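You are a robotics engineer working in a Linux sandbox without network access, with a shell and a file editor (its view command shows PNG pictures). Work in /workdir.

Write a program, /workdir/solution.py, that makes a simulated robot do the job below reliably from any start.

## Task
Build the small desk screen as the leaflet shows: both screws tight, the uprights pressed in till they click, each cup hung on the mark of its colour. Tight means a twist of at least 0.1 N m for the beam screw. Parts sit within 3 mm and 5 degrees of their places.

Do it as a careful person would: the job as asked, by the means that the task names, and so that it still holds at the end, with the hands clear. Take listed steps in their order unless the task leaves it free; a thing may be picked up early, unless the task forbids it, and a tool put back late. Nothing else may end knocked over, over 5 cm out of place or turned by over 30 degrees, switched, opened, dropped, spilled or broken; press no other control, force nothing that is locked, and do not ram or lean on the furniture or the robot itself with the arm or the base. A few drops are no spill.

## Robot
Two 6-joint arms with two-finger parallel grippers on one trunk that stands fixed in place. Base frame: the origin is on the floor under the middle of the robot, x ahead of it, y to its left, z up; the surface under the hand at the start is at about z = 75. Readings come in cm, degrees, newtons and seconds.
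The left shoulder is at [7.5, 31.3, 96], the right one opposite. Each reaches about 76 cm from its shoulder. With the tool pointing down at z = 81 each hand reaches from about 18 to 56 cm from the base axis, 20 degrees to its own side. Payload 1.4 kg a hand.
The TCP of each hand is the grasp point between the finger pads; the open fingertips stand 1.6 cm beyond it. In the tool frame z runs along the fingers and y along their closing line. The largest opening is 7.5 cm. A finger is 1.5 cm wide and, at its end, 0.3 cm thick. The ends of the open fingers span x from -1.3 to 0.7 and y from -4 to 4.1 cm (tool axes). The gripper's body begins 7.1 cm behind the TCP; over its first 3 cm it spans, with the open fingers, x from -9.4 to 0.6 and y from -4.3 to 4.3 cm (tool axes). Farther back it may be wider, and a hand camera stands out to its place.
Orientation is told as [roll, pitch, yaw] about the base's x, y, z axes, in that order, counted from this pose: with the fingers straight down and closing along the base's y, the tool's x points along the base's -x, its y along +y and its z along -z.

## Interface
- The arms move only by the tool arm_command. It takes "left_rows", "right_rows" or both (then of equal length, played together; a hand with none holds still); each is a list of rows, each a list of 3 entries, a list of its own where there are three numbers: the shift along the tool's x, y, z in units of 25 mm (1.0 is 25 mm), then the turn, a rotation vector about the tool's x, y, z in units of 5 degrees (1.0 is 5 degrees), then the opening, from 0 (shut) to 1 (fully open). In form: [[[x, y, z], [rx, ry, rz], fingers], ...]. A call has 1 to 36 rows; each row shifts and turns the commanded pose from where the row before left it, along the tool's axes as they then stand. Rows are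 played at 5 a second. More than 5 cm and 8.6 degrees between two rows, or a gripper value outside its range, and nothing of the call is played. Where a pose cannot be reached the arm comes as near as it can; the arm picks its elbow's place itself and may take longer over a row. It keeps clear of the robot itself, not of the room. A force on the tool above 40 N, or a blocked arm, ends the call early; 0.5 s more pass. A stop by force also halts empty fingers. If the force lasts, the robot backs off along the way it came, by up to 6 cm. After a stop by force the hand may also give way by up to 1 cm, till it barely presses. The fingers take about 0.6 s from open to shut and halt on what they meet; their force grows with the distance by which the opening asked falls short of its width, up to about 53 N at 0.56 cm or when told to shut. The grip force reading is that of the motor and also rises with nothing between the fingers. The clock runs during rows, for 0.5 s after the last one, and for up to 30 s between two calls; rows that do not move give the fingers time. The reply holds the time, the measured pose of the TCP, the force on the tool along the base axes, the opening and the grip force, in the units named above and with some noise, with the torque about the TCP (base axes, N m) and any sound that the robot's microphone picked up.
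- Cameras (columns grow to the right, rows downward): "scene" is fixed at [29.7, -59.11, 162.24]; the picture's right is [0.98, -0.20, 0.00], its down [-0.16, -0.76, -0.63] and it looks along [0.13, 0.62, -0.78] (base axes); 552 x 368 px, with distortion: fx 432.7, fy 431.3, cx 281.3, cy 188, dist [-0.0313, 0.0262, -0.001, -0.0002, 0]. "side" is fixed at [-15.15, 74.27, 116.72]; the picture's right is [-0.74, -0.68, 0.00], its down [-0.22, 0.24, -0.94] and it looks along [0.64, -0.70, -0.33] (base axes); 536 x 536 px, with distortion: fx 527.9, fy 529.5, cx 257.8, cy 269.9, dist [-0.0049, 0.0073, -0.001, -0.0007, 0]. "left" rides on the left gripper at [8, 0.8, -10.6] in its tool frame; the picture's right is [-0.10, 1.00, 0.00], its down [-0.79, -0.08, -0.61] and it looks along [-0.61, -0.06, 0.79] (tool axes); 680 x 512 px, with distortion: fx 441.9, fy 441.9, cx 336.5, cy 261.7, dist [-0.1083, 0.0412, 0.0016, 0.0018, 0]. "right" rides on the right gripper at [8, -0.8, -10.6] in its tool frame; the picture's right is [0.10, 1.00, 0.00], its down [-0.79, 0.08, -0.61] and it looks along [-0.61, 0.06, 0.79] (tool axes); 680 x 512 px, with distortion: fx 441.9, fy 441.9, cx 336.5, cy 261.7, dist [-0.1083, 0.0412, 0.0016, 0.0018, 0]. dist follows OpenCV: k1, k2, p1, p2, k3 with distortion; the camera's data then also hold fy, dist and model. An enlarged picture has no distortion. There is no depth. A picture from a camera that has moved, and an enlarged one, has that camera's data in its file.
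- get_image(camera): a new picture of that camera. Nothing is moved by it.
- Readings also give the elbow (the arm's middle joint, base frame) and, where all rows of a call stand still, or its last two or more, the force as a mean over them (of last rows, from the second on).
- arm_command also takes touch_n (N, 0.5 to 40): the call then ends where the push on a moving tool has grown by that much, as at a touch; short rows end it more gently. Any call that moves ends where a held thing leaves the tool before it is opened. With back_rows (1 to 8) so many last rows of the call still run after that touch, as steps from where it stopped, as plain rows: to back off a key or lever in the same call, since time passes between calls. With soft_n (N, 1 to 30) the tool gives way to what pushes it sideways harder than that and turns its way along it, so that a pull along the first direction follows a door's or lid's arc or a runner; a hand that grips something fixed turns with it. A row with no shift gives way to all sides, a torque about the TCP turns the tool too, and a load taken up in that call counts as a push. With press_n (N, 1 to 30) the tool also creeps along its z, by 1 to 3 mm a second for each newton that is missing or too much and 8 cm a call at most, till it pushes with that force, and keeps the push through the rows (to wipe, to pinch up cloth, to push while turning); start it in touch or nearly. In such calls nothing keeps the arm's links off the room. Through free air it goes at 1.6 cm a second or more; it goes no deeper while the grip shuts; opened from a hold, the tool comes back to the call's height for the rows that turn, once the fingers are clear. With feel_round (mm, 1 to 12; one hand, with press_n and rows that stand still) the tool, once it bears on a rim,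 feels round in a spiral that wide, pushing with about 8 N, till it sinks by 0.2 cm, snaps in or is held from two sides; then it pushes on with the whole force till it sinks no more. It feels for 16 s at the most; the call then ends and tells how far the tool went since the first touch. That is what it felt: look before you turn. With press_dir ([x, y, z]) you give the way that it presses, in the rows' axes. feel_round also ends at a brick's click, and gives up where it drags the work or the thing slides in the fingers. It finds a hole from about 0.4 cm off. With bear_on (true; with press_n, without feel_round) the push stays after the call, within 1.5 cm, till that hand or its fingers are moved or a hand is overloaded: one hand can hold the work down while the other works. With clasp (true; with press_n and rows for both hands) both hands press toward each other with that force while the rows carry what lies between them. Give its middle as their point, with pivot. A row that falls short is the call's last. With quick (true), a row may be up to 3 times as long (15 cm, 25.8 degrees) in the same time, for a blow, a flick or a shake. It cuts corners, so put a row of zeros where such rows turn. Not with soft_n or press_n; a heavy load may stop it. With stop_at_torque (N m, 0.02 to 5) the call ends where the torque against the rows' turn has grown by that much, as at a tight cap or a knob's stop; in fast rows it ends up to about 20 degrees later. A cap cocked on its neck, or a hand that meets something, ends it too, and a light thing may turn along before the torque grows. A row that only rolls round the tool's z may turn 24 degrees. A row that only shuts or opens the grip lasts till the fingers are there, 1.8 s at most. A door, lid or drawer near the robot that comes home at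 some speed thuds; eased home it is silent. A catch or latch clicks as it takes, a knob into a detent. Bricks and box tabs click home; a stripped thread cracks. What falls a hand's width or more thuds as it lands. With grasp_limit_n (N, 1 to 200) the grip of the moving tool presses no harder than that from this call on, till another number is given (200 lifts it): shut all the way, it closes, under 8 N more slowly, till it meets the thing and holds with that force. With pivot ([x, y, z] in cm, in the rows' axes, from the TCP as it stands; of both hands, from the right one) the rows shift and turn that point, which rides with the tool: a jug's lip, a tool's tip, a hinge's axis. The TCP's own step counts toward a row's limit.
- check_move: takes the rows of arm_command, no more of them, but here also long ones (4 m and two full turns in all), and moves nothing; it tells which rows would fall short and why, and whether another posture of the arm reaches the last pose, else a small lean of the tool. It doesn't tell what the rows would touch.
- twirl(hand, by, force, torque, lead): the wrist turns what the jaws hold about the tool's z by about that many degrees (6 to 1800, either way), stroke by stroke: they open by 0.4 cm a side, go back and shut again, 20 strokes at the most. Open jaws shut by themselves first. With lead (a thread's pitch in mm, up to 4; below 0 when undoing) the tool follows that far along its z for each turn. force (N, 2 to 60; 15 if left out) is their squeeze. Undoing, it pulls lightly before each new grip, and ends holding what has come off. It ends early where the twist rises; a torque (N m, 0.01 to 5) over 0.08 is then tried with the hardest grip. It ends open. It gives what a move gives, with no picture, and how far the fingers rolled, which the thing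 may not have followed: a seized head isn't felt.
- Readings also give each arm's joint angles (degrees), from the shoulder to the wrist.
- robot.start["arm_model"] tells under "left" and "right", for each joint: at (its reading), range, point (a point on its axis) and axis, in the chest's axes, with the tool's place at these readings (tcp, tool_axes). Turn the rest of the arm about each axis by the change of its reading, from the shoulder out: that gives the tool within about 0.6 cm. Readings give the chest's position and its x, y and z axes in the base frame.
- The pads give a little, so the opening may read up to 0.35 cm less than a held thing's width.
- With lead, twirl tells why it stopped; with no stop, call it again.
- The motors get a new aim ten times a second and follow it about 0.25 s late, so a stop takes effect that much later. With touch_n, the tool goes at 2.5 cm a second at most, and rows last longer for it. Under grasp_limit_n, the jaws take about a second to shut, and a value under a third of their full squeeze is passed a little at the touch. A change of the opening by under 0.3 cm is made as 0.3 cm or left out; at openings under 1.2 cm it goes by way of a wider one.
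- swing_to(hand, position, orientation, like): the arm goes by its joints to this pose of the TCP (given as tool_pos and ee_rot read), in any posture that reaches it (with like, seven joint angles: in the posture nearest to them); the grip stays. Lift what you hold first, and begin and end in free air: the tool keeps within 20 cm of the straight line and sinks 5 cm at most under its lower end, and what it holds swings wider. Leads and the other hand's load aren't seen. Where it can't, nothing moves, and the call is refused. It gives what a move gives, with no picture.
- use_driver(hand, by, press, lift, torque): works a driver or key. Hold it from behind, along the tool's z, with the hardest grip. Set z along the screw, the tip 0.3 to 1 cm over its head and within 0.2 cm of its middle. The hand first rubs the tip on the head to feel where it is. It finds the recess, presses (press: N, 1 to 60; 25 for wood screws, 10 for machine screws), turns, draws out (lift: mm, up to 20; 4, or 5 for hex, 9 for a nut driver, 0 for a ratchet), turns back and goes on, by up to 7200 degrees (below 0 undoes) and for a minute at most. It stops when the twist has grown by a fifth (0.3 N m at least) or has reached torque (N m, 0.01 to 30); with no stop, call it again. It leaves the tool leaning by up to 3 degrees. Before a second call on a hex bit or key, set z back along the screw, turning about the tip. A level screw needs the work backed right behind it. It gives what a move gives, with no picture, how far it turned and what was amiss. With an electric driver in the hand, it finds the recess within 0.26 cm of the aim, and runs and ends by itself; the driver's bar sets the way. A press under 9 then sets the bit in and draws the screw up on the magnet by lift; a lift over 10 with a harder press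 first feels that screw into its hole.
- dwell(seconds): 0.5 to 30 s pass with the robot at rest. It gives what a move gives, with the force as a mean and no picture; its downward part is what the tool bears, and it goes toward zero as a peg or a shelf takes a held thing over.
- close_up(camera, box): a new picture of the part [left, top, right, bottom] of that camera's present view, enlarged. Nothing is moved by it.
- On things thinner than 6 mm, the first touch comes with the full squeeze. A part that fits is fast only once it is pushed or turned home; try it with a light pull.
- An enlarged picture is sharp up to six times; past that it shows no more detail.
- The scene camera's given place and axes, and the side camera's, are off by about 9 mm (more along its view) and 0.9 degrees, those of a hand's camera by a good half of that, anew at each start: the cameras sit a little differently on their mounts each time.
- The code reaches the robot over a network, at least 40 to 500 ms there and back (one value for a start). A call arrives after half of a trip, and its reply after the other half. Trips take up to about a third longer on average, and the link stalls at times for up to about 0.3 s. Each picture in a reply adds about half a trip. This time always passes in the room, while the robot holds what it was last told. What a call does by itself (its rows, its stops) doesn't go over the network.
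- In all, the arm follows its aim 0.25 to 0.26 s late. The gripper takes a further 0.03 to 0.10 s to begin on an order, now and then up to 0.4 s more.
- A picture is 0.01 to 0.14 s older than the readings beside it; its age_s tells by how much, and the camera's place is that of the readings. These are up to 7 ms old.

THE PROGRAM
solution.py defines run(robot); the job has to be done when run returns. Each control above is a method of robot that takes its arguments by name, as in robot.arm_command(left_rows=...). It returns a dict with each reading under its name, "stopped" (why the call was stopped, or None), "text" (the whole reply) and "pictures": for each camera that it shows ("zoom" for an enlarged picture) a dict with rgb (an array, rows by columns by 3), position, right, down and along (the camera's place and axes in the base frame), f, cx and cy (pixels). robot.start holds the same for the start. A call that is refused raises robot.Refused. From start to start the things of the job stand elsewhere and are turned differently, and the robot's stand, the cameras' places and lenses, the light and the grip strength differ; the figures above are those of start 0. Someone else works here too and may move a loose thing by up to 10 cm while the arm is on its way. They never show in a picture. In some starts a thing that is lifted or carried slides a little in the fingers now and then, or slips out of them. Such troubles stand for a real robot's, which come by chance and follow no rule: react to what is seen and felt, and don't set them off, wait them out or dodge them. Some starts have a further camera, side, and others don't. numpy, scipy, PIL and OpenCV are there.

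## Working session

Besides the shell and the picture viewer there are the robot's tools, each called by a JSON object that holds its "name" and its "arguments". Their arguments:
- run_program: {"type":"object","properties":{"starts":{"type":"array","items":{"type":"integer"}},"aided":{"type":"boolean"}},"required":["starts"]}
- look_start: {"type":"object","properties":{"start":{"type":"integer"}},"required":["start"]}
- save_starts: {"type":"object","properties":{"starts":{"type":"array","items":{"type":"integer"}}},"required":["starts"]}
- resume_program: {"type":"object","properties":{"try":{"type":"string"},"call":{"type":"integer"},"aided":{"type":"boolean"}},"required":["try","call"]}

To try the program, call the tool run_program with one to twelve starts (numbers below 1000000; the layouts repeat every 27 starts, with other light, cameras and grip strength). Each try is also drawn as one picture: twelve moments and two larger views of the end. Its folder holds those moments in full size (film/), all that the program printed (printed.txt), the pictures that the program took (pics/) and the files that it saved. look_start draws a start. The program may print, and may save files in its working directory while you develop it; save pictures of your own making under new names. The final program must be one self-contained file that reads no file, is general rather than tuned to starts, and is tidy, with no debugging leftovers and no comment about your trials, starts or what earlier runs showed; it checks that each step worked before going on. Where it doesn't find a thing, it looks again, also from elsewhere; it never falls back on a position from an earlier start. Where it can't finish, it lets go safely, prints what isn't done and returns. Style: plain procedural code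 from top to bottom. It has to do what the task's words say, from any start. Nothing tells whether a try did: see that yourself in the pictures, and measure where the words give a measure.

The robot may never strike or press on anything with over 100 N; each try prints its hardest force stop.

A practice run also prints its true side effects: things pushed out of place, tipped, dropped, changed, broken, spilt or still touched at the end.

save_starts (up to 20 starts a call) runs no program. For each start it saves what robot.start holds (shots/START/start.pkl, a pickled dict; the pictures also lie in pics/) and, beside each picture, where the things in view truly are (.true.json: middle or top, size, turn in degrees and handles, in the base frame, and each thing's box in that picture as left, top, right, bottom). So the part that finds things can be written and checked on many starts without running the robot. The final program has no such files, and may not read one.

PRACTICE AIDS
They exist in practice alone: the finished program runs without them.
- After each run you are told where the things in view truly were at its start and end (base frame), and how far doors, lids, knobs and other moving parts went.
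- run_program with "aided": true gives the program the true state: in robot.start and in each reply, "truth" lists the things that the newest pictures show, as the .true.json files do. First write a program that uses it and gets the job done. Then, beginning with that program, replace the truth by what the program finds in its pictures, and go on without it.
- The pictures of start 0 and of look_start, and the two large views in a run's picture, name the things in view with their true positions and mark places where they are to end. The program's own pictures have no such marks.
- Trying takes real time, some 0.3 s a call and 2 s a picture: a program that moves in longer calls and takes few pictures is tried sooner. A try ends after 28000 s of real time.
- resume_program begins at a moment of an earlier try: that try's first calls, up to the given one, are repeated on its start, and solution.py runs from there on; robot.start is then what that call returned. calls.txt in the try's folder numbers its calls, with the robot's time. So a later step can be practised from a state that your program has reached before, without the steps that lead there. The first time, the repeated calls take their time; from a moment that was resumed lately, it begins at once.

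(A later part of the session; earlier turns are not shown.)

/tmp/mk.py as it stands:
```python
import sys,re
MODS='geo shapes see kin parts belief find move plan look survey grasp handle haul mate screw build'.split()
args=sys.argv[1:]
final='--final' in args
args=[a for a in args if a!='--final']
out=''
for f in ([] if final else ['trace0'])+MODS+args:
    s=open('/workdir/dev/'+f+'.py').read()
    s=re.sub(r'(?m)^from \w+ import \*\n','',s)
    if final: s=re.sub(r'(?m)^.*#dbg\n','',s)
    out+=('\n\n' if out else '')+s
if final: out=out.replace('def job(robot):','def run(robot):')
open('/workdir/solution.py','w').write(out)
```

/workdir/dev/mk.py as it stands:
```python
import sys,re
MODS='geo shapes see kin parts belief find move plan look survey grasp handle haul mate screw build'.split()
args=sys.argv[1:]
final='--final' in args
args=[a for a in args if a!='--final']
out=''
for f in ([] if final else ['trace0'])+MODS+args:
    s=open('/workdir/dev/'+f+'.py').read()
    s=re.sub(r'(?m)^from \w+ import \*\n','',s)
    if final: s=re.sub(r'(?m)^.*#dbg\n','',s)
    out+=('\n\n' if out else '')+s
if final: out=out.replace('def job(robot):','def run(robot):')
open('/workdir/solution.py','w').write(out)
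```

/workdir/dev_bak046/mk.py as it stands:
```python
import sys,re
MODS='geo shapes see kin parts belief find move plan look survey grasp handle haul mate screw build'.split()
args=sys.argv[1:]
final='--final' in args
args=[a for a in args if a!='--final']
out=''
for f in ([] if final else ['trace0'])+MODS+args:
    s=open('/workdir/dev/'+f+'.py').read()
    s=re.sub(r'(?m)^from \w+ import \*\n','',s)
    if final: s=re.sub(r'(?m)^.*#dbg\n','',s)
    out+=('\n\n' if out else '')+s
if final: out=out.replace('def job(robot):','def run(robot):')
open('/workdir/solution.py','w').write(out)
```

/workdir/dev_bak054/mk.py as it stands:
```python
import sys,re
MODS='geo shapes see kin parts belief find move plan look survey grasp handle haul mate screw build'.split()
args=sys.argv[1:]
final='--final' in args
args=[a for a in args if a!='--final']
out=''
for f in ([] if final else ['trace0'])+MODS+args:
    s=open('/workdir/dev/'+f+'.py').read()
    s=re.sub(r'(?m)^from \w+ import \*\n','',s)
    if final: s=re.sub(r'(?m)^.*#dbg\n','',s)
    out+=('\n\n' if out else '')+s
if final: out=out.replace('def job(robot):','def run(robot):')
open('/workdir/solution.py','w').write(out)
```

```bash
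cd /workdir && F='follow|viewpoint|likely|SHOW|fingers|discover|travel|settle|pulse|track|  way|margin'; echo 1025; grep -vE "$F" runs/054_start1025/trace.txt | grep -B10 -A3 "PUT beam False" | cut -c1-210; echo; echo 1030; grep -vE "$F" runs/054_start1030/trace.txt | grep -B10 -A3 "PUT spacer 1 False" | cut -c1-210;  grep -vE "$F" runs/054_start1030/trace.txt | grep -B3 -A4 "REPLY 598" | cut -c1-210; for d in runs/054_*; do grep -E "STROKE|=====" $d/trace.txt | grep -B3 -E "===== (screw 2|upright 1)" | grep STROKE | sed -E 's/.* w ([0-9.]+) (\[[^]]*\]).*/\2/' | tr '\n' ' '; echo; done
```

```text
1025
  watch left beam (0.96 1.00) [-0.03 0.02 1.30 -0.30 0.04 0.16] sd [0.06 0.02 0.04 0.25 0.13 0.10]
  watch right beam (0.94 0.87) [-0.08 0.04 1.27 0.04 -0.09 0.13] sd [0.02 0.02 0.03 0.17 0.08 0.07]
  watch left beam (0.94 1.00) [0.04 0.02 1.31 -0.05 -0.00 0.04] sd [0.05 0.02 0.03 0.20 0.11 0.09]
  watch right beam (0.97 0.88) [0.09 0.03 1.30 0.15 0.05 -0.01] sd [0.02 0.02 0.02 0.15 0.07 0.07]
  watch left beam (0.94 0.99) [-0.16 0.11 1.31 0.37 0.21 0.23] sd [0.05 0.02 0.03 0.18 0.11 0.10]
  watch right beam (0.96 0.89) [-0.23 0.11 1.32 0.50 0.12 0.20] sd [0.02 0.02 0.02 0.15 0.07 0.07]
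  watch left beam (0.93 1.00) [0.11 0.09 1.35 0.37 0.06 -0.16] sd [0.05 0.02 0.03 0.18 0.11 0.09]
  watch right beam (0.95 0.92) [0.19 0.09 1.33 0.38 0.11 -0.21] sd [0.02 0.02 0.02 0.14 0.07 0.07]
  watch left beam (0.94 1.00) [0.20 0.15 1.36 0.51 -0.01 -0.30] sd [0.05 0.02 0.03 0.17 0.10 0.09]
  watch right beam (0.96 0.93) [0.24 0.15 1.34 0.52 -0.12 -0.40] sd [0.02 0.02 0.02 0.14 0.07 0.07]
PUT beam False ((beam [-0.36 -0.06 0.01] 0.24 0))
  watch left beam (0.94 0.95) [0.22 -0.09 2.75 -0.24 0.01 -0.33] sd [0.10 0.02 0.06 0.36 0.19 0.11]
  watch right beam (0.90 0.95) [0.23 -0.12 2.68 -0.83 -0.22 -0.37] sd [0.02 0.02 0.03 0.19 0.09 0.08]
  watch left beam (0.93 0.98) [0.08 0.05 1.34 -0.47 0.15 -0.07] sd [0.06 0.02 0.04 0.22 0.13 0.10]

1030
ROLL (block rail beam pen clip note)
CHECKPOINT haul call 230 t 490.20 cpu 85.06
===== spacer 1
  grasp left spacer 1 appeal 4.25 8.00 8.00 at [0.10 0.56 2.83] lean 45.00 5.20 elbow (66.71 61.33)
  grasp right spacer 1 appeal -2484.41 -1221.72 8.00 at [-0.63 1.09 2.85] lean 55.00 5.20 elbow (93.95 91.82)
  grasp left spacer 1 appeal 4.25 8.00 8.00 at [0.10 0.56 2.83] lean 45.00 5.20 elbow (66.71 61.33)
  grasp right spacer 1 appeal -2484.41 -1221.72 8.00 at [-0.63 1.09 2.85] lean 55.00 5.20 elbow (93.95 91.82)
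  is there spacer 1 0.96
  is there spacer 1 0.00
  is there spacer 1 0.94
PUT spacer 1 False ((spacer 1 [-0.32 -0.86 -0.01] -0.00 0))
  grasp left spacer 1 appeal 3.83 8.00 8.00 at [-0.11 0.60 2.85] lean 50.00 5.20 elbow (113.44 110.52)
  grasp right spacer 1 appeal -2496.15 -1227.59 8.00 at [-0.63 1.09 2.85] lean 55.00 5.20 elbow (93.98 91.85)
  stopover spacer 1 [41.86 60.09 75.00] -0.19 appeal 3.83 3.83 8.00 cost 2.57 2500
STROKE h 0.34 ((80.80 -17.00)) w 0.96 [0.04 0.05 0.10] head [0.15 -0.01 1.68]
STROKE h 0.27 ((80.70 -180.00)) w 0.94 [0.05 0.05 0.03] head [0.21 -0.06 1.66]
STROKE h 0.24 ((80.70 8.00)) w 0.94 [0.08 0.06 0.07] head [0.16 0.02 1.65]
REPLY 598 arm_command stopped in row 22 (left hand): the force on the tool passed its limit at 40 N (the readings are from after the stop); the commanded pose is now the measured one
STOPPED left stopped in row 22 (left hand): the force on the tool passed its limit at 40 N (the readings are from after the stop); the commanded pose is now the measured one
STROKE h 0.20 ((80.60 -131.00)) w 0.94 [0.01 0.04 0.01] head [0.43 0.01 1.60]
STROKE h 0.16 ((80.60 60.00)) w 0.94 [0.07 0.11 0.06] head [0.16 0.08 1.67]
STROKE h 0.14 ((80.50 -108.00)) w 0.96 [0.09 0.05 0.07] head [0.08 0.13 1.69]
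[0.04 0.10 0.24] [0.16 0.25 0.12] [0.31 0.14 0.25] [0.04 0.16 0.24] [0.09 0.15 0.18] [0.11 0.15 0.23] 
[0.10 0.10 0.24] [0.26 0.15 0.25] [0.30 0.28 0.13] [0.06 0.07 0.24] [0.27 0.28 0.00] [0.25 0.33 0.26] 
[0.05 0.11 0.21] [0.23 0.15 0.25] [0.29 0.31 0.14] [0.05 0.11 0.23] [0.21 0.28 0.22] [0.28 0.02 0.17] 
[0.22 0.07 0.23] [0.29 0.29 0.25] [0.23 0.12 0.21] [0.26 0.13 0.28] [0.11 0.28 0.20] [0.12 0.30 0.18] 
[0.05 0.06 0.22] [0.24 0.14 0.20] [0.26 0.28 0.14] [0.16 0.03 0.23] [0.27 0.22 0.00] [0.14 0.25 0.07] 
[0.28 0.23 0.07] [0.11 0.14 0.06] [0.12 0.22 0.07] [0.07 0.11 0.27] [0.09 0.19 0.02] [0.08 0.25 0.20] 
[0.06 0.25 0.29] [0.29 0.25 0.11] [0.32 0.22 0.10] [0.25 0.21 0.15] [0.29 0.28 0.28] [0.11 0.29 0.27] 
[0.08 0.08 0.27] [0.20 0.24 0.14] [0.25 0.35 0.21] [0.06 0.08 0.20] [0.25 0.28 0.15] [0.29 0.27 0.02] 
[0.05 0.14 0.24] [0.21 0.13 0.27] [0.31 0.19 0.17] [0.03 0.13 0.29] [0.27 0.00 0.00] [0.19 0.20 -0.00] 
[0.05 0.09 0.24] [0.08 0.25 0.21] [0.09 0.21 0.13] [0.13 0.16 0.27] [0.05 0.19 0.20] [0.04 0.19 0.21] 
[0.08 0.04 0.19] [0.22 0.08 0.21] [0.26 0.25 0.10] [0.17 0.03 0.20] [0.26 0.03 -0.01] [0.19 0.23 0.04] 
[0.06 0.08 0.23] [0.26 0.09 0.26] [0.28 0.31 0.12] [0.09 0.23 0.03] [-0.02 0.05] [0.04 0.20 0.15] 
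```

```bash
cd /workdir/dev && python3 mk.py --final; cd /workdir; cmp solution.py final_054.py && echo same; python3 -m py_compile solution.py && wc -l solution.py; grep -n "open(\|import \|#dbg\|pickle\|truth" solution.py | head -30
```

```text
same
2649 solution.py
7:from itertools import product
9:import cv2
10:import numpy as np
11:from scipy.sparse.csgraph import dijkstra
12:from scipy.spatial import ConvexHull
13:from scipy.spatial.transform import Rotation
```

```bash
cd /workdir/dev && cat > unused.py <<'EOF'
import ast,collections,sys,builtins
src=open('/workdir/solution.py').read()
t=ast.parse(src)
defs={}
for n in t.body:
    if isinstance(n,(ast.FunctionDef,ast.ClassDef)): defs[n.name]=n.lineno
    elif isinstance(n,ast.Assign):
        for tg in n.targets:
            for x in ast.walk(tg):
                if isinstance(x,ast.Name): defs[x.id]=n.lineno
    elif isinstance(n,(ast.Import,ast.ImportFrom)):
        for a in n.names: defs[(a.asname or a.name).split('.')[0]]=n.lineno
loads=collections.Counter(x.id for x in ast.walk(t) if isinstance(x,ast.Name) and isinstance(x.ctx,ast.Load))
print('unused globals',[ (k,v) for k,v in defs.items() if loads[k]==0])
for f in ast.walk(t):
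    if isinstance(f,ast.FunctionDef):
        st={x.id for x in ast.walk(f) if isinstance(x,ast.Name) and isinstance(x.ctx,ast.Store)}
        ld={x.id for x in ast.walk(f) if isinstance(x,ast.Name) and isinstance(x.ctx,ast.Load)}
        args={a.arg for g in ast.walk(f) if isinstance(g,(ast.FunctionDef,ast.Lambda)) for a in g.args.args+g.args.kwonlyargs+([g.args.vararg] if g.args.vararg else [])+([g.args.kwarg] if g.args.kwarg else [])}
        inner={g.name for g in ast.walk(f) if isinstance(g,ast.FunctionDef)}
        exc={g.name for g in ast.walk(f) if isinstance(g,ast.ExceptHandler) and g.name}
        un=[s for s in (st|args)-ld if not s.startswith('_')]
        if un: print('unused in',f.name,un)
        und=[s for s in ld-st-args-inner-exc-set(defs) if not hasattr(builtins,s)]
        if und and f in t.body: print('undefined in',f.name,und)
print('max line',max(len(l) for l in src.splitlines()))
EOF
python3 unused.py
```

```text
unused globals [('run', 2638)]
max line 152
```

{"name": "run_program", "arguments": {"starts": [95,96,97,98,99,100,101,102,103,104,105,106]}}

```text
start 95: the program ran to its end; ended at 2918 s after 1879 calls; force stops 0; side effects: none; picture: runs/055_start95/film.png
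truly, at the start (base frame, cm): screen foot middle [61.9, 8.7, 77.4], turned -91.0 degrees; round spacer middle [73.2, 26.6, 76.5], turned 160.0 degrees; round spacer middle [61.0, 40.1, 76.5], turned -153.0 degrees; short beam middle [41.8, -16.1, 76.2], turned -87.0 degrees; felt slat middle [32.5, 28.3, 77.8], turned -85.0 degrees; felt slat middle [36.3, 28.7, 77.8], turned -85.0 degrees; felt slat middle [28.7, 28.0, 77.8], turned -85.0 degrees; top rail middle [29.5, -11.3, 75.7], turned -89.0 degrees; pen cup middle [52.7, -13.7, 79.4], turned -87.0 degrees; clip cup middle [53.9, -22.1, 77.7], turned -106.0 degrees; note cup middle [57.1, -37.0, 78.4], turned -114.0 degrees; grooved upright middle [52.4, 40.7, 84.5], turned -89.0 degrees; beam screw middle [49.6, 27.1, 77.2], turned -179.0 degrees; grooved upright middle [52.5, 34.7, 84.5], turned -89.0 degrees; slat rest middle [32.5, 28.3, 76.0], turned -85.0 degrees; fittings block middle [51.0, 34.4, 76.1], turned -89.0 degrees
truly, at the end (base frame, cm): screen foot middle [37.2, 2.4, 77.4], turned -140.0 degrees; round spacer middle [44.8, 8.8, 77.3], turned 48.0 degrees; round spacer middle [29.5, -4.0, 77.3], turned 119.0 degrees; short beam middle [37.1, 2.4, 80.0], turned -140.0 degrees; felt slat middle [37.1, 2.4, 84.1], turned -140.0 degrees; felt slat middle [39.8, -10.5, 77.2], turned 40.0 degrees; felt slat middle [28.6, 28.0, 77.8], turned -85.0 degrees; top rail middle [45.2, -45.3, 75.7], turned 166.0 degrees; pen cup middle [42.0, -27.5, 79.4], turned -144.0 degrees; clip cup middle [53.9, -22.1, 77.7], turned -106.0 degrees; note cup middle [57.1, -37.0, 78.4], turned -114.0 degrees; beam screw middle [29.5, -4.0, 80.4], turned 83.0 degrees; grooved upright middle [23.9, -8.6, 87.9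], turned 41.0 degrees; beam screw middle [44.8, 8.8, 80.4], turned 55.0 degrees; grooved upright middle [50.4, 13.4, 87.9], turned -140.0 degrees; slat rest middle [32.4, 28.3, 76.0], turned -85.0 degrees
Not done: beige slat, teal slat, rail, pen, clip, note

start 96: the program ran to its end; ended at 3236 s after 1733 calls; force stops 0; side effects: none; picture: runs/055_start96/film.png
truly, at the start (base frame, cm): screen foot middle [61.5, 7.0, 77.4], turned -90.0 degrees; round spacer middle [74.0, 30.7, 76.5], turned 153.0 degrees; round spacer middle [63.8, 44.2, 76.5], turned -175.0 degrees; short beam middle [42.8, -14.5, 76.2], turned -86.0 degrees; felt slat middle [35.0, 32.4, 77.8], turned -88.0 degrees; felt slat middle [38.8, 32.5, 77.8], turned -88.0 degrees; felt slat middle [31.2, 32.2, 77.8], turned -88.0 degrees; top rail middle [29.2, -11.6, 75.7], turned -100.0 degrees; pen cup middle [51.1, -12.7, 79.4], turned -88.0 degrees; clip cup middle [53.6, -20.7, 77.7], turned -78.0 degrees; note cup middle [53.0, -31.2, 78.4], turned -93.0 degrees; beam screw middle [48.8, 24.3, 77.2], turned -179.0 degrees; grooved upright middle [51.6, 33.9, 84.5], turned -89.0 degrees; beam screw middle [48.8, 20.3, 77.2], turned -179.0 degrees; grooved upright middle [51.7, 27.9, 84.5], turned -89.0 degrees; slat rest middle [35.0, 32.4, 76.0], turned -88.0 degrees
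truly, at the end (base frame, cm): screen foot middle [38.6, 1.0, 77.4], turned -140.0 degrees; round spacer middle [46.2, 7.4, 77.3], turned 142.0 degrees; round spacer middle [31.0, -5.5, 77.3], turned 55.0 degrees; short beam middle [38.6, 1.0, 80.0], turned 40.0 degrees; felt slat middle [38.6, 1.0, 84.1], turned -140.0 degrees; felt slat middle [38.6, 1.0, 88.5], turned -140.0 degrees; felt slat middle [38.6, 0.9, 92.9], turned -140.0 degrees; top rail middle [38.7, 1.0, 96.1], turned -140.0 degrees; pen cup middle [45.5, 9.1, 92.7], turned -140.0 degrees; clip cup middle [37.5, 2.3, 94.5], turned -140.0 degrees; note cup middle [29.6, -4.5, 93.7], turned -140.0 degrees; beam screw middle [31.0, -5.5, 80.4], turned 72.0 degrees; grooved upright middle [25.4, -10.1, 88.0], turned 40.0 degrees; beam screw middle [46.2, 7.4, 80.4], turned 61.0 degrees; grooved upright middle [51.8, 12.1, 87.9], turned -140.0 degrees; slat rest middle [34.9, 32.4, 76.0], turned -88.0 degrees
The desk screen is built.

start 97: the program ran to its end; ended at 3522 s after 2307 calls; force stops 2, the hardest at 40 N; side effects: none; picture: runs/055_start97/film.png
truly, at the start (base frame, cm): screen foot middle [61.9, 6.3, 77.4], turned -90.0 degrees; round spacer middle [71.0, 28.8, 76.5], turned -161.0 degrees; round spacer middle [68.4, 44.8, 76.5], turned -141.0 degrees; short beam middle [42.8, -21.6, 76.2], turned -92.0 degrees; felt slat middle [34.8, 28.6, 77.8], turned -96.0 degrees; felt slat middle [38.6, 28.2, 77.8], turned -96.0 degrees; felt slat middle [31.0, 28.9, 77.8], turned -96.0 degrees; top rail middle [31.2, -14.3, 75.7], turned -101.0 degrees; pen cup middle [51.5, -13.1, 79.4], turned -92.0 degrees; clip cup middle [51.0, -24.4, 77.7], turned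 -105.0 degrees; note cup middle [51.4, -34.6, 78.4], turned -108.0 degrees; grooved upright middle [52.6, 31.2, 84.5], turned -91.0 degrees; beam screw middle [49.5, 17.7, 77.2], turned 179.0 degrees; grooved upright middle [52.6, 25.2, 84.5], turned -91.0 degrees; slat rest middle [34.8, 28.6, 76.0], turned -96.0 degrees; fittings block middle [51.1, 24.9, 76.1], turned -91.0 degrees
truly, at the end (base frame, cm): screen foot middle [38.5, 2.2, 77.4], turned -146.0 degrees; round spacer middle [46.7, 7.9, 77.3], turned -174.0 degrees; round spacer middle [30.2, -3.4, 77.3], turned 84.0 degrees; short beam middle [38.5, 2.3, 80.0], turned -146.0 degrees; felt slat middle [38.6, 2.3, 84.1], turned -146.0 degrees; felt slat middle [38.4, 2.2, 88.5], turned -146.0 degrees; felt slat middle [38.4, 2.2, 92.9], turned -146.0 degrees; top rail middle [38.6, 2.3, 96.1], turned -146.0 degrees; pen cup middle [46.1, 9.7, 92.7], turned -146.0 degrees; clip cup middle [37.6, 3.9, 94.5], turned -146.0 degrees; note cup middle [29.0, -2.3, 93.7], turned -146.0 degrees; beam screw middle [30.2, -3.4, 80.4], turned 63.0 degrees; grooved upright middle [24.2, -7.4, 87.9], turned 35.0 degrees; grooved upright middle [52.7, 12.0, 88.0], turned -146.0 degrees; slat rest middle [34.8, 28.6, 76.0], turned -95.0 degrees; fittings block middle [48.5, 26.5, 76.1], turned -106.0 degrees
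The desk screen is built.

start 98: the program ran to its end; ended at 3597 s after 1817 calls; force stops 0; side effects: none; picture: runs/055_start98/film.png
truly, at the start (base frame, cm): screen foot middle [61.4, 5.8, 77.4], turned -90.0 degrees; round spacer middle [64.2, 30.8, 76.5], turned 153.0 degrees; round spacer middle [68.7, 42.3, 76.5], turned -156.0 degrees; short beam middle [41.3, -18.4, 76.2], turned -89.0 degrees; felt slat middle [30.6, 27.1, 77.8], turned -109.0 degrees; felt slat middle [34.2, 25.9, 77.8], turned -109.0 degrees; felt slat middle [27.0, 28.4, 77.8], turned -109.0 degrees; top rail middle [28.8, -13.9, 75.7], turned -73.0 degrees; pen cup middle [50.7, -4.4, 79.4], turned -117.0 degrees; clip cup middle [49.2, -14.7, 77.7], turned -108.0 degrees; note cup middle [54.2, -32.9, 78.4], turned -82.0 degrees; beam screw middle [49.6, 31.3, 77.2], turned 177.0 degrees; grooved upright middle [53.2, 40.6, 84.5], turned -93.0 degrees; beam screw middle [49.4, 27.3, 77.2], turned 177.0 degrees; grooved upright middle [52.8, 34.6, 84.5], turned -93.0 degrees; slat rest middle [30.6, 27.1, 76.0], turned -109.0 degrees
truly, at the end (base frame, cm): screen foot middle [39.6, 2.3, 77.4], turned -139.0 degrees; round spacer middle [47.1, 8.9, 77.3], turned 3.0 degrees; round spacer middle [32.2, -4.4, 77.3], turned 25.0 degrees; short beam middle [39.7, 2.3, 80.0], turned 41.0 degrees; felt slat middle [39.6, 2.3, 84.1], turned -139.0 degrees; felt slat middle [39.7, 2.3, 88.5], turned -139.0 degrees; felt slat middle [39.7, 2.3, 92.9], turned 41.0 degrees; top rail middle [39.7, 2.5, 96.1], turned -139.0 degrees; pen cup middle [46.4, 10.7, 92.7], turned -139.0 degrees; clip cup middle [38.6, 3.8, 94.5], turned -139.0 degrees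; note cup middle [30.8, -3.3, 93.7], turned -139.0 degrees; beam screw middle [32.2, -4.3, 80.4], turned 64.0 degrees; grooved upright middle [26.8, -9.0, 87.9], turned 42.0 degrees; beam screw middle [47.1, 8.9, 80.4], turned 60.0 degrees; grooved upright middle [52.5, 13.7, 87.9], turned -138.0 degrees; slat rest middle [30.7, 27.1, 76.0], turned -109.0 degrees
The desk screen is built.

start 99: the program ran to its end; ended at 3546 s after 1667 calls; force stops 0; side effects: none; picture: runs/055_start99/film.png
truly, at the start (base frame, cm): screen foot middle [61.5, 7.0, 77.4], turned -90.0 degrees; round spacer middle [64.9, 29.8, 76.5], turned 156.0 degrees; round spacer middle [62.9, 44.7, 76.5], turned 178.0 degrees; short beam middle [41.6, -19.8, 76.2], turned -91.0 degrees; felt slat middle [33.9, 28.1, 77.8], turned -79.0 degrees; felt slat middle [37.6, 28.9, 77.8], turned -79.0 degrees; felt slat middle [30.2, 27.3, 77.8], turned -79.0 degrees; top rail middle [33.1, -17.2, 75.7], turned -99.0 degrees; pen cup middle [49.1, -12.5, 79.4], turned -91.0 degrees; clip cup middle [51.2, -25.1, 77.7], turned -108.0 degrees; note cup middle [50.5, -35.2, 78.4], turned -103.0 degrees; beam screw middle [49.8, 34.3, 77.2], turned -177.0 degrees; grooved upright middle [52.3, 44.0, 84.5], turned -87.0 degrees; beam screw middle [50.1, 30.3, 77.2], turned -177.0 degrees; grooved upright middle [52.6, 38.0, 84.5], turned -87.0 degrees; slat rest middle [33.9, 28.1, 76.0], turned -79.0 degrees
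truly, at the end (base frame, cm): screen foot middle [39.1, 1.3, 77.4], turned -139.0 degrees; round spacer middle [31.5, -5.2, 77.3], turned -1.0 degrees; round spacer middle [46.7, 7.8, 77.3], turned -163.0 degrees; short beam middle [39.0, 1.3, 80.0], turned 41.0 degrees; felt slat middle [39.0, 1.3, 84.1], turned -139.0 degrees; felt slat middle [39.0, 1.3, 88.5], turned 41.0 degrees; felt slat middle [39.0, 1.3, 92.9], turned 41.0 degrees; top rail middle [39.0, 1.5, 96.1], turned -139.0 degrees; pen cup middle [45.8, 9.7, 92.7], turned -139.0 degrees; clip cup middle [37.9, 2.8, 94.5], turned -139.0 degrees; note cup middle [30.0, -4.2, 93.7], turned -139.0 degrees; beam screw middle [31.5, -5.2, 80.4], turned 64.0 degrees; grooved upright middle [25.9, -9.9, 87.9], turned 41.0 degrees; beam screw middle [46.6, 7.9, 80.4], turned 56.0 degrees; grooved upright middle [52.0, 12.6, 87.9], turned -140.0 degrees; slat rest middle [33.8, 28.1, 76.0], turned -79.0 degrees
The desk screen is built.

start 100: the program ran to its end; ended at 3260 s after 1764 calls; force stops 0; side effects: none; picture: runs/055_start100/film.png
truly, at the start (base frame, cm): screen foot middle [61.9, 6.3, 77.4], turned -89.0 degrees; round spacer middle [65.4, 29.1, 76.5], turned 168.0 degrees; round spacer middle [72.6, 40.0, 76.5], turned 164.0 degrees; short beam middle [43.4, -9.4, 76.2], turned -89.0 degrees; felt slat middle [32.5, 26.2, 77.8], turned -89.0 degrees; felt slat middle [36.3, 26.3, 77.8], turned -89.0 degrees; felt slat middle [28.7, 26.1, 77.8], turned -89.0 degrees; top rail middle [32.8, -13.0, 75.7], turned -105.0 degrees; pen cup middle [50.7, -10.7, 79.4], turned -89.0 degrees; clip cup middle [51.5, -21.4, 77.7], turned -105.0 degrees; note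 cup middle [53.5, -30.9, 78.4], turned -108.0 degrees; beam screw middle [50.4, 31.2, 77.2], turned -172.0 degrees; grooved upright middle [52.1, 41.0, 84.5], turned -82.0 degrees; beam screw middle [51.0, 27.2, 77.2], turned -172.0 degrees; grooved upright middle [52.9, 35.1, 84.5], turned -82.0 degrees; slat rest middle [32.5, 26.2, 76.0], turned -89.0 degrees
truly, at the end (base frame, cm): screen foot middle [38.3, 3.0, 77.4], turned -138.0 degrees; round spacer middle [45.7, 9.6, 77.3], turned 44.0 degrees; round spacer middle [30.9, -3.8, 77.3], turned 38.0 degrees; short beam middle [38.3, 3.0, 80.0], turned -137.0 degrees; felt slat middle [38.3, 3.0, 84.1], turned -137.0 degrees; felt slat middle [38.3, 3.0, 88.5], turned 42.0 degrees; felt slat middle [38.3, 2.9, 92.9], turned -138.0 degrees; top rail middle [38.4, 3.1, 96.1], turned -137.0 degrees; pen cup middle [44.9, 11.5, 92.7], turned -137.0 degrees; clip cup middle [37.2, 4.4, 94.5], turned -137.0 degrees; note cup middle [29.6, -2.8, 93.7], turned -137.0 degrees; beam screw middle [30.9, -3.8, 80.4], turned 45.0 degrees; grooved upright middle [25.6, -8.6, 87.9], turned 43.0 degrees; beam screw middle [45.7, 9.7, 80.4], turned 62.0 degrees; grooved upright middle [51.0, 14.7, 87.9], turned 43.0 degrees; slat rest middle [32.5, 26.2, 76.0], turned -89.0 degrees
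The desk screen is built.

start 101: the program ran to its end; ended at 2986 s after 1714 calls; force stops 1, the hardest at 40 N; side effects: none; picture: runs/055_start101/film.png
truly, at the start (base frame, cm): screen foot middle [61.7, 8.8, 77.4], turned -90.0 degrees; round spacer middle [66.2, 32.2, 76.5], turned -180.0 degrees; round spacer middle [63.7, 40.3, 76.5], turned 163.0 degrees; short beam middle [43.9, -8.8, 76.2], turned -89.0 degrees; felt slat middle [34.5, 28.9, 77.8], turned -94.0 degrees; felt slat middle [38.3, 28.6, 77.8], turned -94.0 degrees; felt slat middle [30.7, 29.2, 77.8], turned -94.0 degrees; top rail middle [33.4, -20.5, 75.7], turned -102.0 degrees; pen cup middle [51.3, -13.0, 79.4], turned -90.0 degrees; clip cup middle [51.3, -22.0, 77.7], turned -90.0 degrees; note cup middle [51.4, -30.1, 78.4], turned -89.0 degrees; beam screw middle [49.9, 35.5, 77.2], turned 176.0 degrees; grooved upright middle [53.5, 44.7, 84.5], turned -94.0 degrees; beam screw middle [49.7, 31.5, 77.2], turned 176.0 degrees; grooved upright middle [53.1, 38.8, 84.5], turned -94.0 degrees; slat rest middle [34.5, 28.9, 76.0], turned -94.0 degrees
truly, at the end (base frame, cm): screen foot middle [39.4, 2.3, 77.4], turned -138.0 degrees; round spacer middle [31.9, -4.4, 77.3], turned 100.0 degrees; round spacer middle [46.8, 9.0, 77.3], turned 22.0 degrees; short beam middle [39.3, 2.3, 80.0], turned 41.0 degrees; felt slat middle [39.4, 2.3, 84.1], turned 41.0 degrees; felt slat middle [39.3, 2.2, 88.5], turned -139.0 degrees; felt slat middle [39.3, 2.2, 92.9], turned -139.0 degrees; top rail middle [39.5, 2.3, 96.1], turned -139.0 degrees; pen cup middle [46.1, 10.6, 92.7], turned -139.0 degrees; clip cup middle [38.3, 3.7, 94.5], turned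 -139.0 degrees; note cup middle [30.5, -3.5, 93.7], turned -139.0 degrees; beam screw middle [31.9, -4.4, 80.4], turned 67.0 degrees; grooved upright middle [26.4, -9.1, 87.9], turned 42.0 degrees; beam screw middle [46.8, 8.9, 80.4], turned 50.0 degrees; grooved upright middle [52.2, 13.7, 87.9], turned -138.0 degrees; slat rest middle [34.4, 28.9, 76.0], turned -94.0 degrees
The desk screen is built.

start 102: the program ran to its end; ended at 2883 s after 1763 calls; force stops 0; side effects: none; picture: runs/055_start102/film.png
truly, at the start (base frame, cm): screen foot middle [61.8, 6.1, 77.4], turned -91.0 degrees; round spacer middle [72.7, 22.8, 76.5], turned -169.0 degrees; round spacer middle [68.2, 32.5, 76.5], turned -160.0 degrees; short beam middle [42.0, -16.2, 76.2], turned -91.0 degrees; felt slat middle [33.4, 29.2, 77.8], turned -75.0 degrees; felt slat middle [37.1, 30.2, 77.8], turned -75.0 degrees; felt slat middle [29.7, 28.2, 77.8], turned -75.0 degrees; top rail middle [30.6, -15.1, 75.7], turned -81.0 degrees; pen cup middle [49.5, -12.0, 79.4], turned -92.0 degrees; clip cup middle [51.5, -22.1, 77.7], turned -108.0 degrees; note cup middle [51.6, -33.0, 78.4], turned -82.0 degrees; beam screw middle [49.5, 22.0, 77.2], turned -180.0 degrees; grooved upright middle [52.5, 31.5, 84.5], turned -90.0 degrees; beam screw middle [49.5, 18.0, 77.2], turned -180.0 degrees; grooved upright middle [52.5, 25.5, 84.5], turned -90.0 degrees; slat rest middle [33.4, 29.2, 76.0], turned -75.0 degrees
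truly, at the end (base frame, cm): screen foot middle [38.2, 0.6, 77.4], turned -143.0 degrees; round spacer middle [30.2, -5.3, 77.3], turned 54.0 degrees; round spacer middle [46.1, 6.6, 77.3], turned 56.0 degrees; short beam middle [38.1, 0.7, 80.0], turned 37.0 degrees; felt slat middle [38.2, 0.7, 84.1], turned -143.0 degrees; felt slat middle [38.1, 0.6, 88.5], turned -143.0 degrees; felt slat middle [38.1, 0.6, 92.9], turned -143.0 degrees; top rail middle [38.2, 0.7, 96.1], turned -143.0 degrees; pen cup middle [45.4, 8.5, 92.7], turned -143.0 degrees; clip cup middle [37.1, 2.2, 94.5], turned -143.0 degrees; note cup middle [28.8, -4.3, 93.7], turned -143.0 degrees; beam screw middle [30.2, -5.4, 80.4], turned 90.0 degrees; grooved upright middle [24.3, -9.7, 87.9], turned 37.0 degrees; beam screw middle [46.1, 6.6, 80.4], turned 48.0 degrees; grooved upright middle [51.8, 11.0, 87.9], turned -143.0 degrees; slat rest middle [33.4, 29.2, 76.0], turned -75.0 degrees
The desk screen is built.

start 103: the program ran to its end; ended at 2865 s after 1753 calls; force stops 1, the hardest at 47 N; side effects: none; picture: runs/055_start103/film.png
truly, at the start (base frame, cm): screen foot middle [61.5, 12.0, 77.4], turned -90.0 degrees; round spacer middle [66.8, 37.6, 76.5], turned 176.0 degrees; round spacer middle [67.1, 49.4, 76.5], turned 177.0 degrees; short beam middle [42.3, -15.5, 76.2], turned -85.0 degrees; felt slat middle [33.5, 30.5, 77.8], turned -98.0 degrees; felt slat middle [37.3, 30.0, 77.8], turned -98.0 degrees; felt slat middle [29.8, 31.0, 77.8], turned -98.0 degrees; top rail middle [33.3, -11.1, 75.7], turned -89.0 degrees; pen cup middle [51.1, -6.4, 79.4], turned -90.0 degrees; clip cup middle [51.4, -14.0, 77.7], turned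 -92.0 degrees; note cup middle [51.3, -24.9, 78.4], turned -82.0 degrees; beam screw middle [49.0, 33.6, 77.2], turned -175.0 degrees; grooved upright middle [51.2, 43.3, 84.5], turned -85.0 degrees; beam screw middle [49.3, 29.6, 77.2], turned -175.0 degrees; grooved upright middle [51.7, 37.3, 84.5], turned -85.0 degrees; slat rest middle [33.5, 30.5, 76.0], turned -98.0 degrees
truly, at the end (base frame, cm): screen foot middle [39.5, 3.7, 77.4], turned -129.0 degrees; round spacer middle [45.8, 11.5, 77.3], turned 112.0 degrees; round spacer middle [33.2, -4.1, 77.3], turned 106.0 degrees; short beam middle [39.5, 3.7, 80.0], turned 51.0 degrees; felt slat middle [39.5, 3.8, 84.1], turned -129.0 degrees; felt slat middle [39.5, 3.7, 88.5], turned 51.0 degrees; felt slat middle [39.6, 3.7, 92.9], turned 51.0 degrees; top rail middle [39.5, 3.7, 96.1], turned -129.0 degrees; pen cup middle [44.6, 12.9, 92.7], turned -129.0 degrees; clip cup middle [38.1, 4.9, 94.5], turned -129.0 degrees; note cup middle [31.8, -3.4, 93.7], turned -129.0 degrees; grooved upright middle [28.7, -9.7, 88.0], turned 52.0 degrees; grooved upright middle [50.3, 17.1, 88.0], turned -129.0 degrees; slat rest middle [33.5, 30.5, 76.0], turned -98.0 degrees; fittings block middle [50.2, 37.0, 76.1], turned -85.0 degrees; cross screwdriver middle [60.9, -24.5, 76.5], turned -88.0 degrees
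The desk screen is built.

start 104: the program ran to its end; ended at 2983 s after 1766 calls; force stops 0; side effects: none; picture: runs/055_start104/film.png
truly, at the start (base frame, cm): screen foot middle [61.6, 11.8, 77.4], turned -90.0 degrees; round spacer middle [69.5, 35.7, 76.5], turned -177.0 degrees; round spacer middle [50.6, 47.7, 76.5], turned -167.0 degrees; short beam middle [41.7, -3.3, 76.2], turned -91.0 degrees; felt slat middle [32.1, 27.9, 77.8], turned -92.0 degrees; felt slat middle [35.9, 27.8, 77.8], turned -92.0 degrees; felt slat middle [28.3, 28.0, 77.8], turned -92.0 degrees; top rail middle [32.1, -11.5, 75.7], turned -78.0 degrees; pen cup middle [50.6, 0.5, 79.4], turned -99.0 degrees; clip cup middle [51.6, -13.1, 77.7], turned -118.0 degrees; note cup middle [54.3, -29.3, 78.4], turned -107.0 degrees; beam screw middle [48.5, 29.9, 77.2], turned 178.0 degrees; grooved upright middle [51.7, 39.3, 84.5], turned -92.0 degrees; beam screw middle [48.3, 25.9, 77.2], turned 178.0 degrees; grooved upright middle [51.6, 33.3, 84.5], turned -92.0 degrees; slat rest middle [32.1, 27.9, 76.0], turned -92.0 degrees
truly, at the end (base frame, cm): screen foot middle [38.2, 2.3, 77.4], turned -133.0 degrees; round spacer middle [45.0, 9.6, 77.3], turned 103.0 degrees; round spacer middle [31.3, -4.9, 77.3], turned -86.0 degrees; short beam middle [38.1, 2.3, 80.0], turned -133.0 degrees; felt slat middle [38.1, 2.3, 84.1], turned -133.0 degrees; felt slat middle [38.1, 2.2, 88.5], turned -133.0 degrees; felt slat middle [38.1, 2.2, 92.9], turned -133.0 degrees; top rail middle [38.1, 2.4, 96.1], turned -133.0 degrees; pen cup middle [43.9, 11.2, 92.7], turned -133.0 degrees; clip cup middle [36.8, 3.6, 94.5], turned -133.0 degrees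; note cup middle [29.8, -4.2, 93.7], turned -133.0 degrees; beam screw middle [31.4, -5.0, 80.4], turned 77.0 degrees; grooved upright middle [26.4, -10.3, 88.0], turned 47.0 degrees; beam screw middle [45.0, 9.6, 80.4], turned 43.0 degrees; grooved upright middle [49.8, 14.9, 87.9], turned -133.0 degrees; slat rest middle [32.0, 27.9, 76.0], turned -92.0 degrees
The desk screen is built.

start 105: the program ran to its end; ended at 2858 s after 1753 calls; force stops 0; side effects: none; picture: runs/055_start105/film.png
truly, at the start (base frame, cm): screen foot middle [61.5, 7.0, 77.4], turned -90.0 degrees; round spacer middle [69.9, 34.0, 76.5], turned 159.0 degrees; round spacer middle [60.9, 38.7, 76.5], turned -173.0 degrees; short beam middle [42.4, -8.5, 76.2], turned -93.0 degrees; felt slat middle [37.2, 30.3, 77.8], turned -91.0 degrees; felt slat middle [41.0, 30.3, 77.8], turned -91.0 degrees; felt slat middle [33.4, 30.4, 77.8], turned -91.0 degrees; top rail middle [27.5, -6.6, 75.7], turned -78.0 degrees; pen cup middle [50.5, -13.5, 79.4], turned -84.0 degrees; clip cup middle [51.8, -22.4, 77.7], turned -88.0 degrees; note cup middle [53.5, -32.2, 78.4], turned -101.0 degrees; beam screw middle [48.5, 32.5, 77.2], turned -176.0 degrees; grooved upright middle [50.8, 42.2, 84.5], turned -86.0 degrees; grooved upright middle [51.2, 36.2, 84.5], turned -86.0 degrees; slat rest middle [37.2, 30.3, 76.0], turned -91.0 degrees; fittings block middle [49.8, 35.8, 76.1], turned -86.0 degrees
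truly, at the end (base frame, cm): screen foot middle [39.3, 2.1, 77.4], turned -138.0 degrees; round spacer middle [46.8, 8.7, 77.3], turned 90.0 degrees; round spacer middle [31.9, -4.6, 77.3], turned -3.0 degrees; short beam middle [39.2, 2.1, 80.0], turned -138.0 degrees; felt slat middle [39.3, 2.2, 84.1], turned -138.0 degrees; felt slat middle [39.2, 2.0, 88.5], turned -138.0 degrees; felt slat middle [39.2, 2.0, 92.9], turned -138.0 degrees; top rail middle [39.2, 2.2, 96.1], turned -138.0 degrees; pen cup middle [45.8, 10.5, 92.7], turned -138.0 degrees; clip cup middle [38.0, 3.5, 94.5], turned -138.0 degrees; note cup middle [30.4, -3.7, 93.7], turned -138.0 degrees; beam screw middle [31.9, -4.6, 80.4], turned 75.0 degrees; grooved upright middle [26.4, -9.4, 87.9], turned 42.0 degrees; grooved upright middle [52.0, 13.6, 88.0], turned -138.0 degrees; slat rest middle [37.2, 30.3, 76.0], turned -91.0 degrees; fittings block middle [49.7, 35.8, 76.1], turned -86.0 degrees
The desk screen is built.

start 106: the program ran to its end; ended at 2831 s after 1709 calls; force stops 0; side effects: none; picture: runs/055_start106/film.png
truly, at the start (base frame, cm): screen foot middle [61.5, 7.0, 77.4], turned -90.0 degrees; round spacer middle [69.9, 31.0, 76.5], turned 149.0 degrees; round spacer middle [66.7, 39.8, 76.5], turned 175.0 degrees; short beam middle [41.7, -20.2, 76.2], turned -94.0 degrees; felt slat middle [36.7, 28.0, 77.8], turned -93.0 degrees; felt slat middle [40.5, 27.8, 77.8], turned -93.0 degrees; felt slat middle [32.9, 28.2, 77.8], turned -93.0 degrees; top rail middle [30.9, -10.1, 75.7], turned -97.0 degrees; pen cup middle [51.3, -10.2, 79.4], turned -101.0 degrees; clip cup middle [50.6, -25.2, 77.7], turned -93.0 degrees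; note cup middle [50.1, -35.4, 78.4], turned -80.0 degrees; beam screw middle [49.6, 32.6, 77.2], turned -171.0 degrees; grooved upright middle [51.0, 42.4, 84.5], turned -81.0 degrees; beam screw middle [50.2, 28.6, 77.2], turned -171.0 degrees; grooved upright middle [52.0, 36.5, 84.5], turned -81.0 degrees; slat rest middle [36.7, 28.0, 76.0], turned -93.0 degrees
truly, at the end (base frame, cm): screen foot middle [39.5, 1.5, 77.4], turned -136.0 degrees; round spacer middle [46.7, 8.5, 77.3], turned 19.0 degrees; round spacer middle [32.3, -5.4, 77.3], turned -8.0 degrees; short beam middle [39.5, 1.5, 80.0], turned -135.0 degrees; felt slat middle [39.5, 1.6, 84.1], turned -135.0 degrees; felt slat middle [39.5, 1.5, 88.5], turned -135.0 degrees; felt slat middle [39.5, 1.5, 92.9], turned -135.0 degrees; top rail middle [39.5, 1.6, 96.1], turned -135.0 degrees; pen cup middle [45.8, 10.3, 92.7], turned -135.0 degrees; clip cup middle [38.3, 2.9, 94.5], turned -135.0 degrees; note cup middle [31.0, -4.7, 93.7], turned -136.0 degrees; beam screw middle [32.3, -5.4, 80.4], turned 73.0 degrees; grooved upright middle [27.2, -10.5, 87.9], turned 45.0 degrees; grooved upright middle [51.7, 13.6, 88.0], turned -136.0 degrees; slat rest middle [36.7, 28.0, 76.0], turned -93.0 degrees; fittings block middle [50.5, 36.0, 76.1], turned -81.0 degrees
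The desk screen is built.
```

View /workdir/runs/055_start95/film.png

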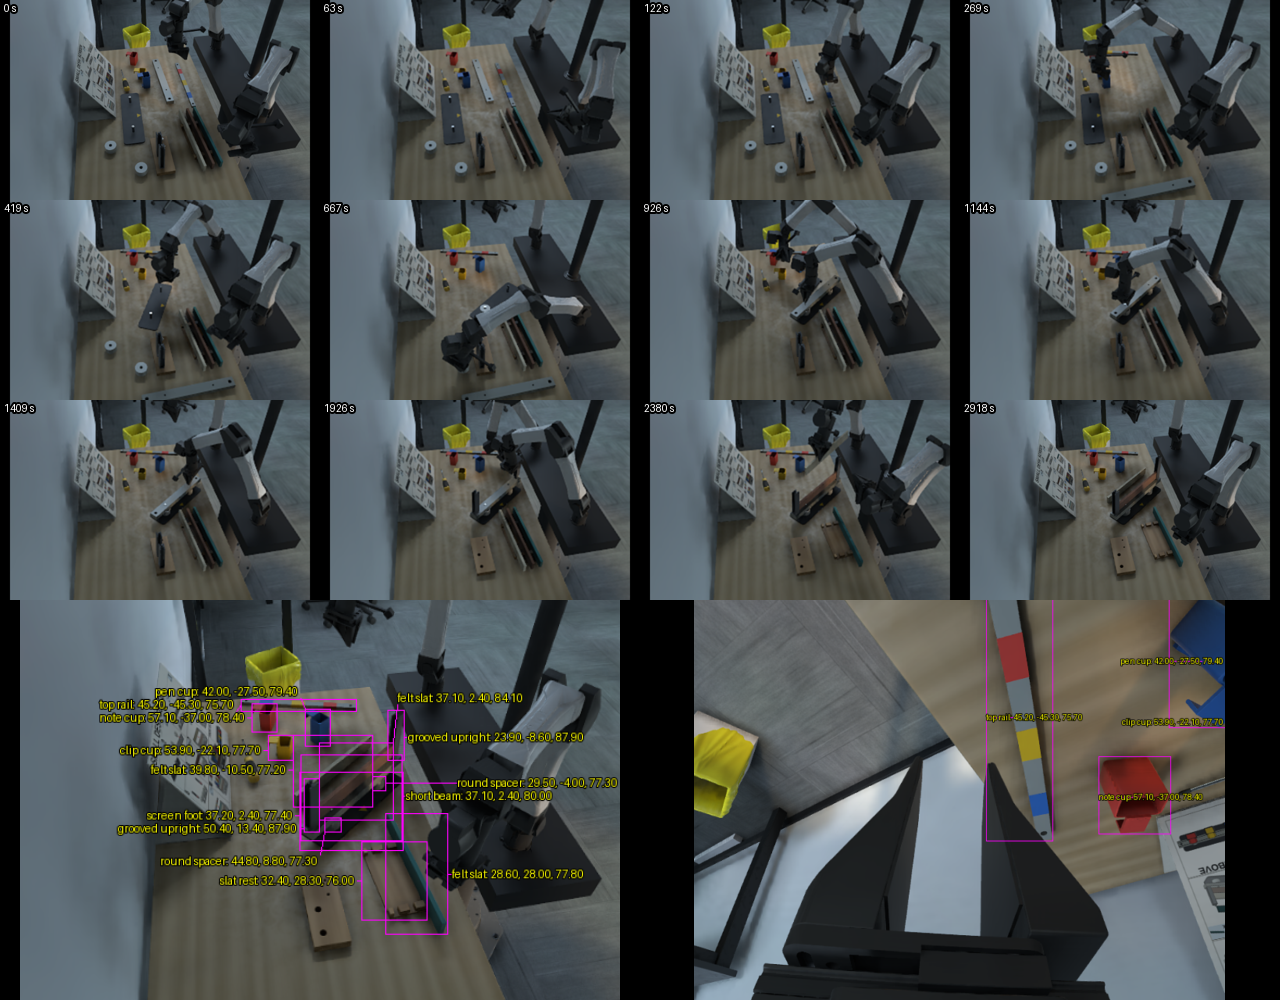

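```bash
cd /workdir/runs/055_start95; ls; cat printed.txt; wc -l calls.txt; ls pics | wc -l; tail -5 calls.txt | cut -c1-300
```

```text
calls.txt
film
film.png
pics
printed.txt
solution.py
Not done: beige slat, teal slat, rail, pen, clip, note
1879 calls.txt
1190
1875 2904.4 s get_image
1876 2910.9 s arm_command
1877 2911.8 s swing_to
1878 2917.5 s arm_command
1879 2918.3 s swing_to
```

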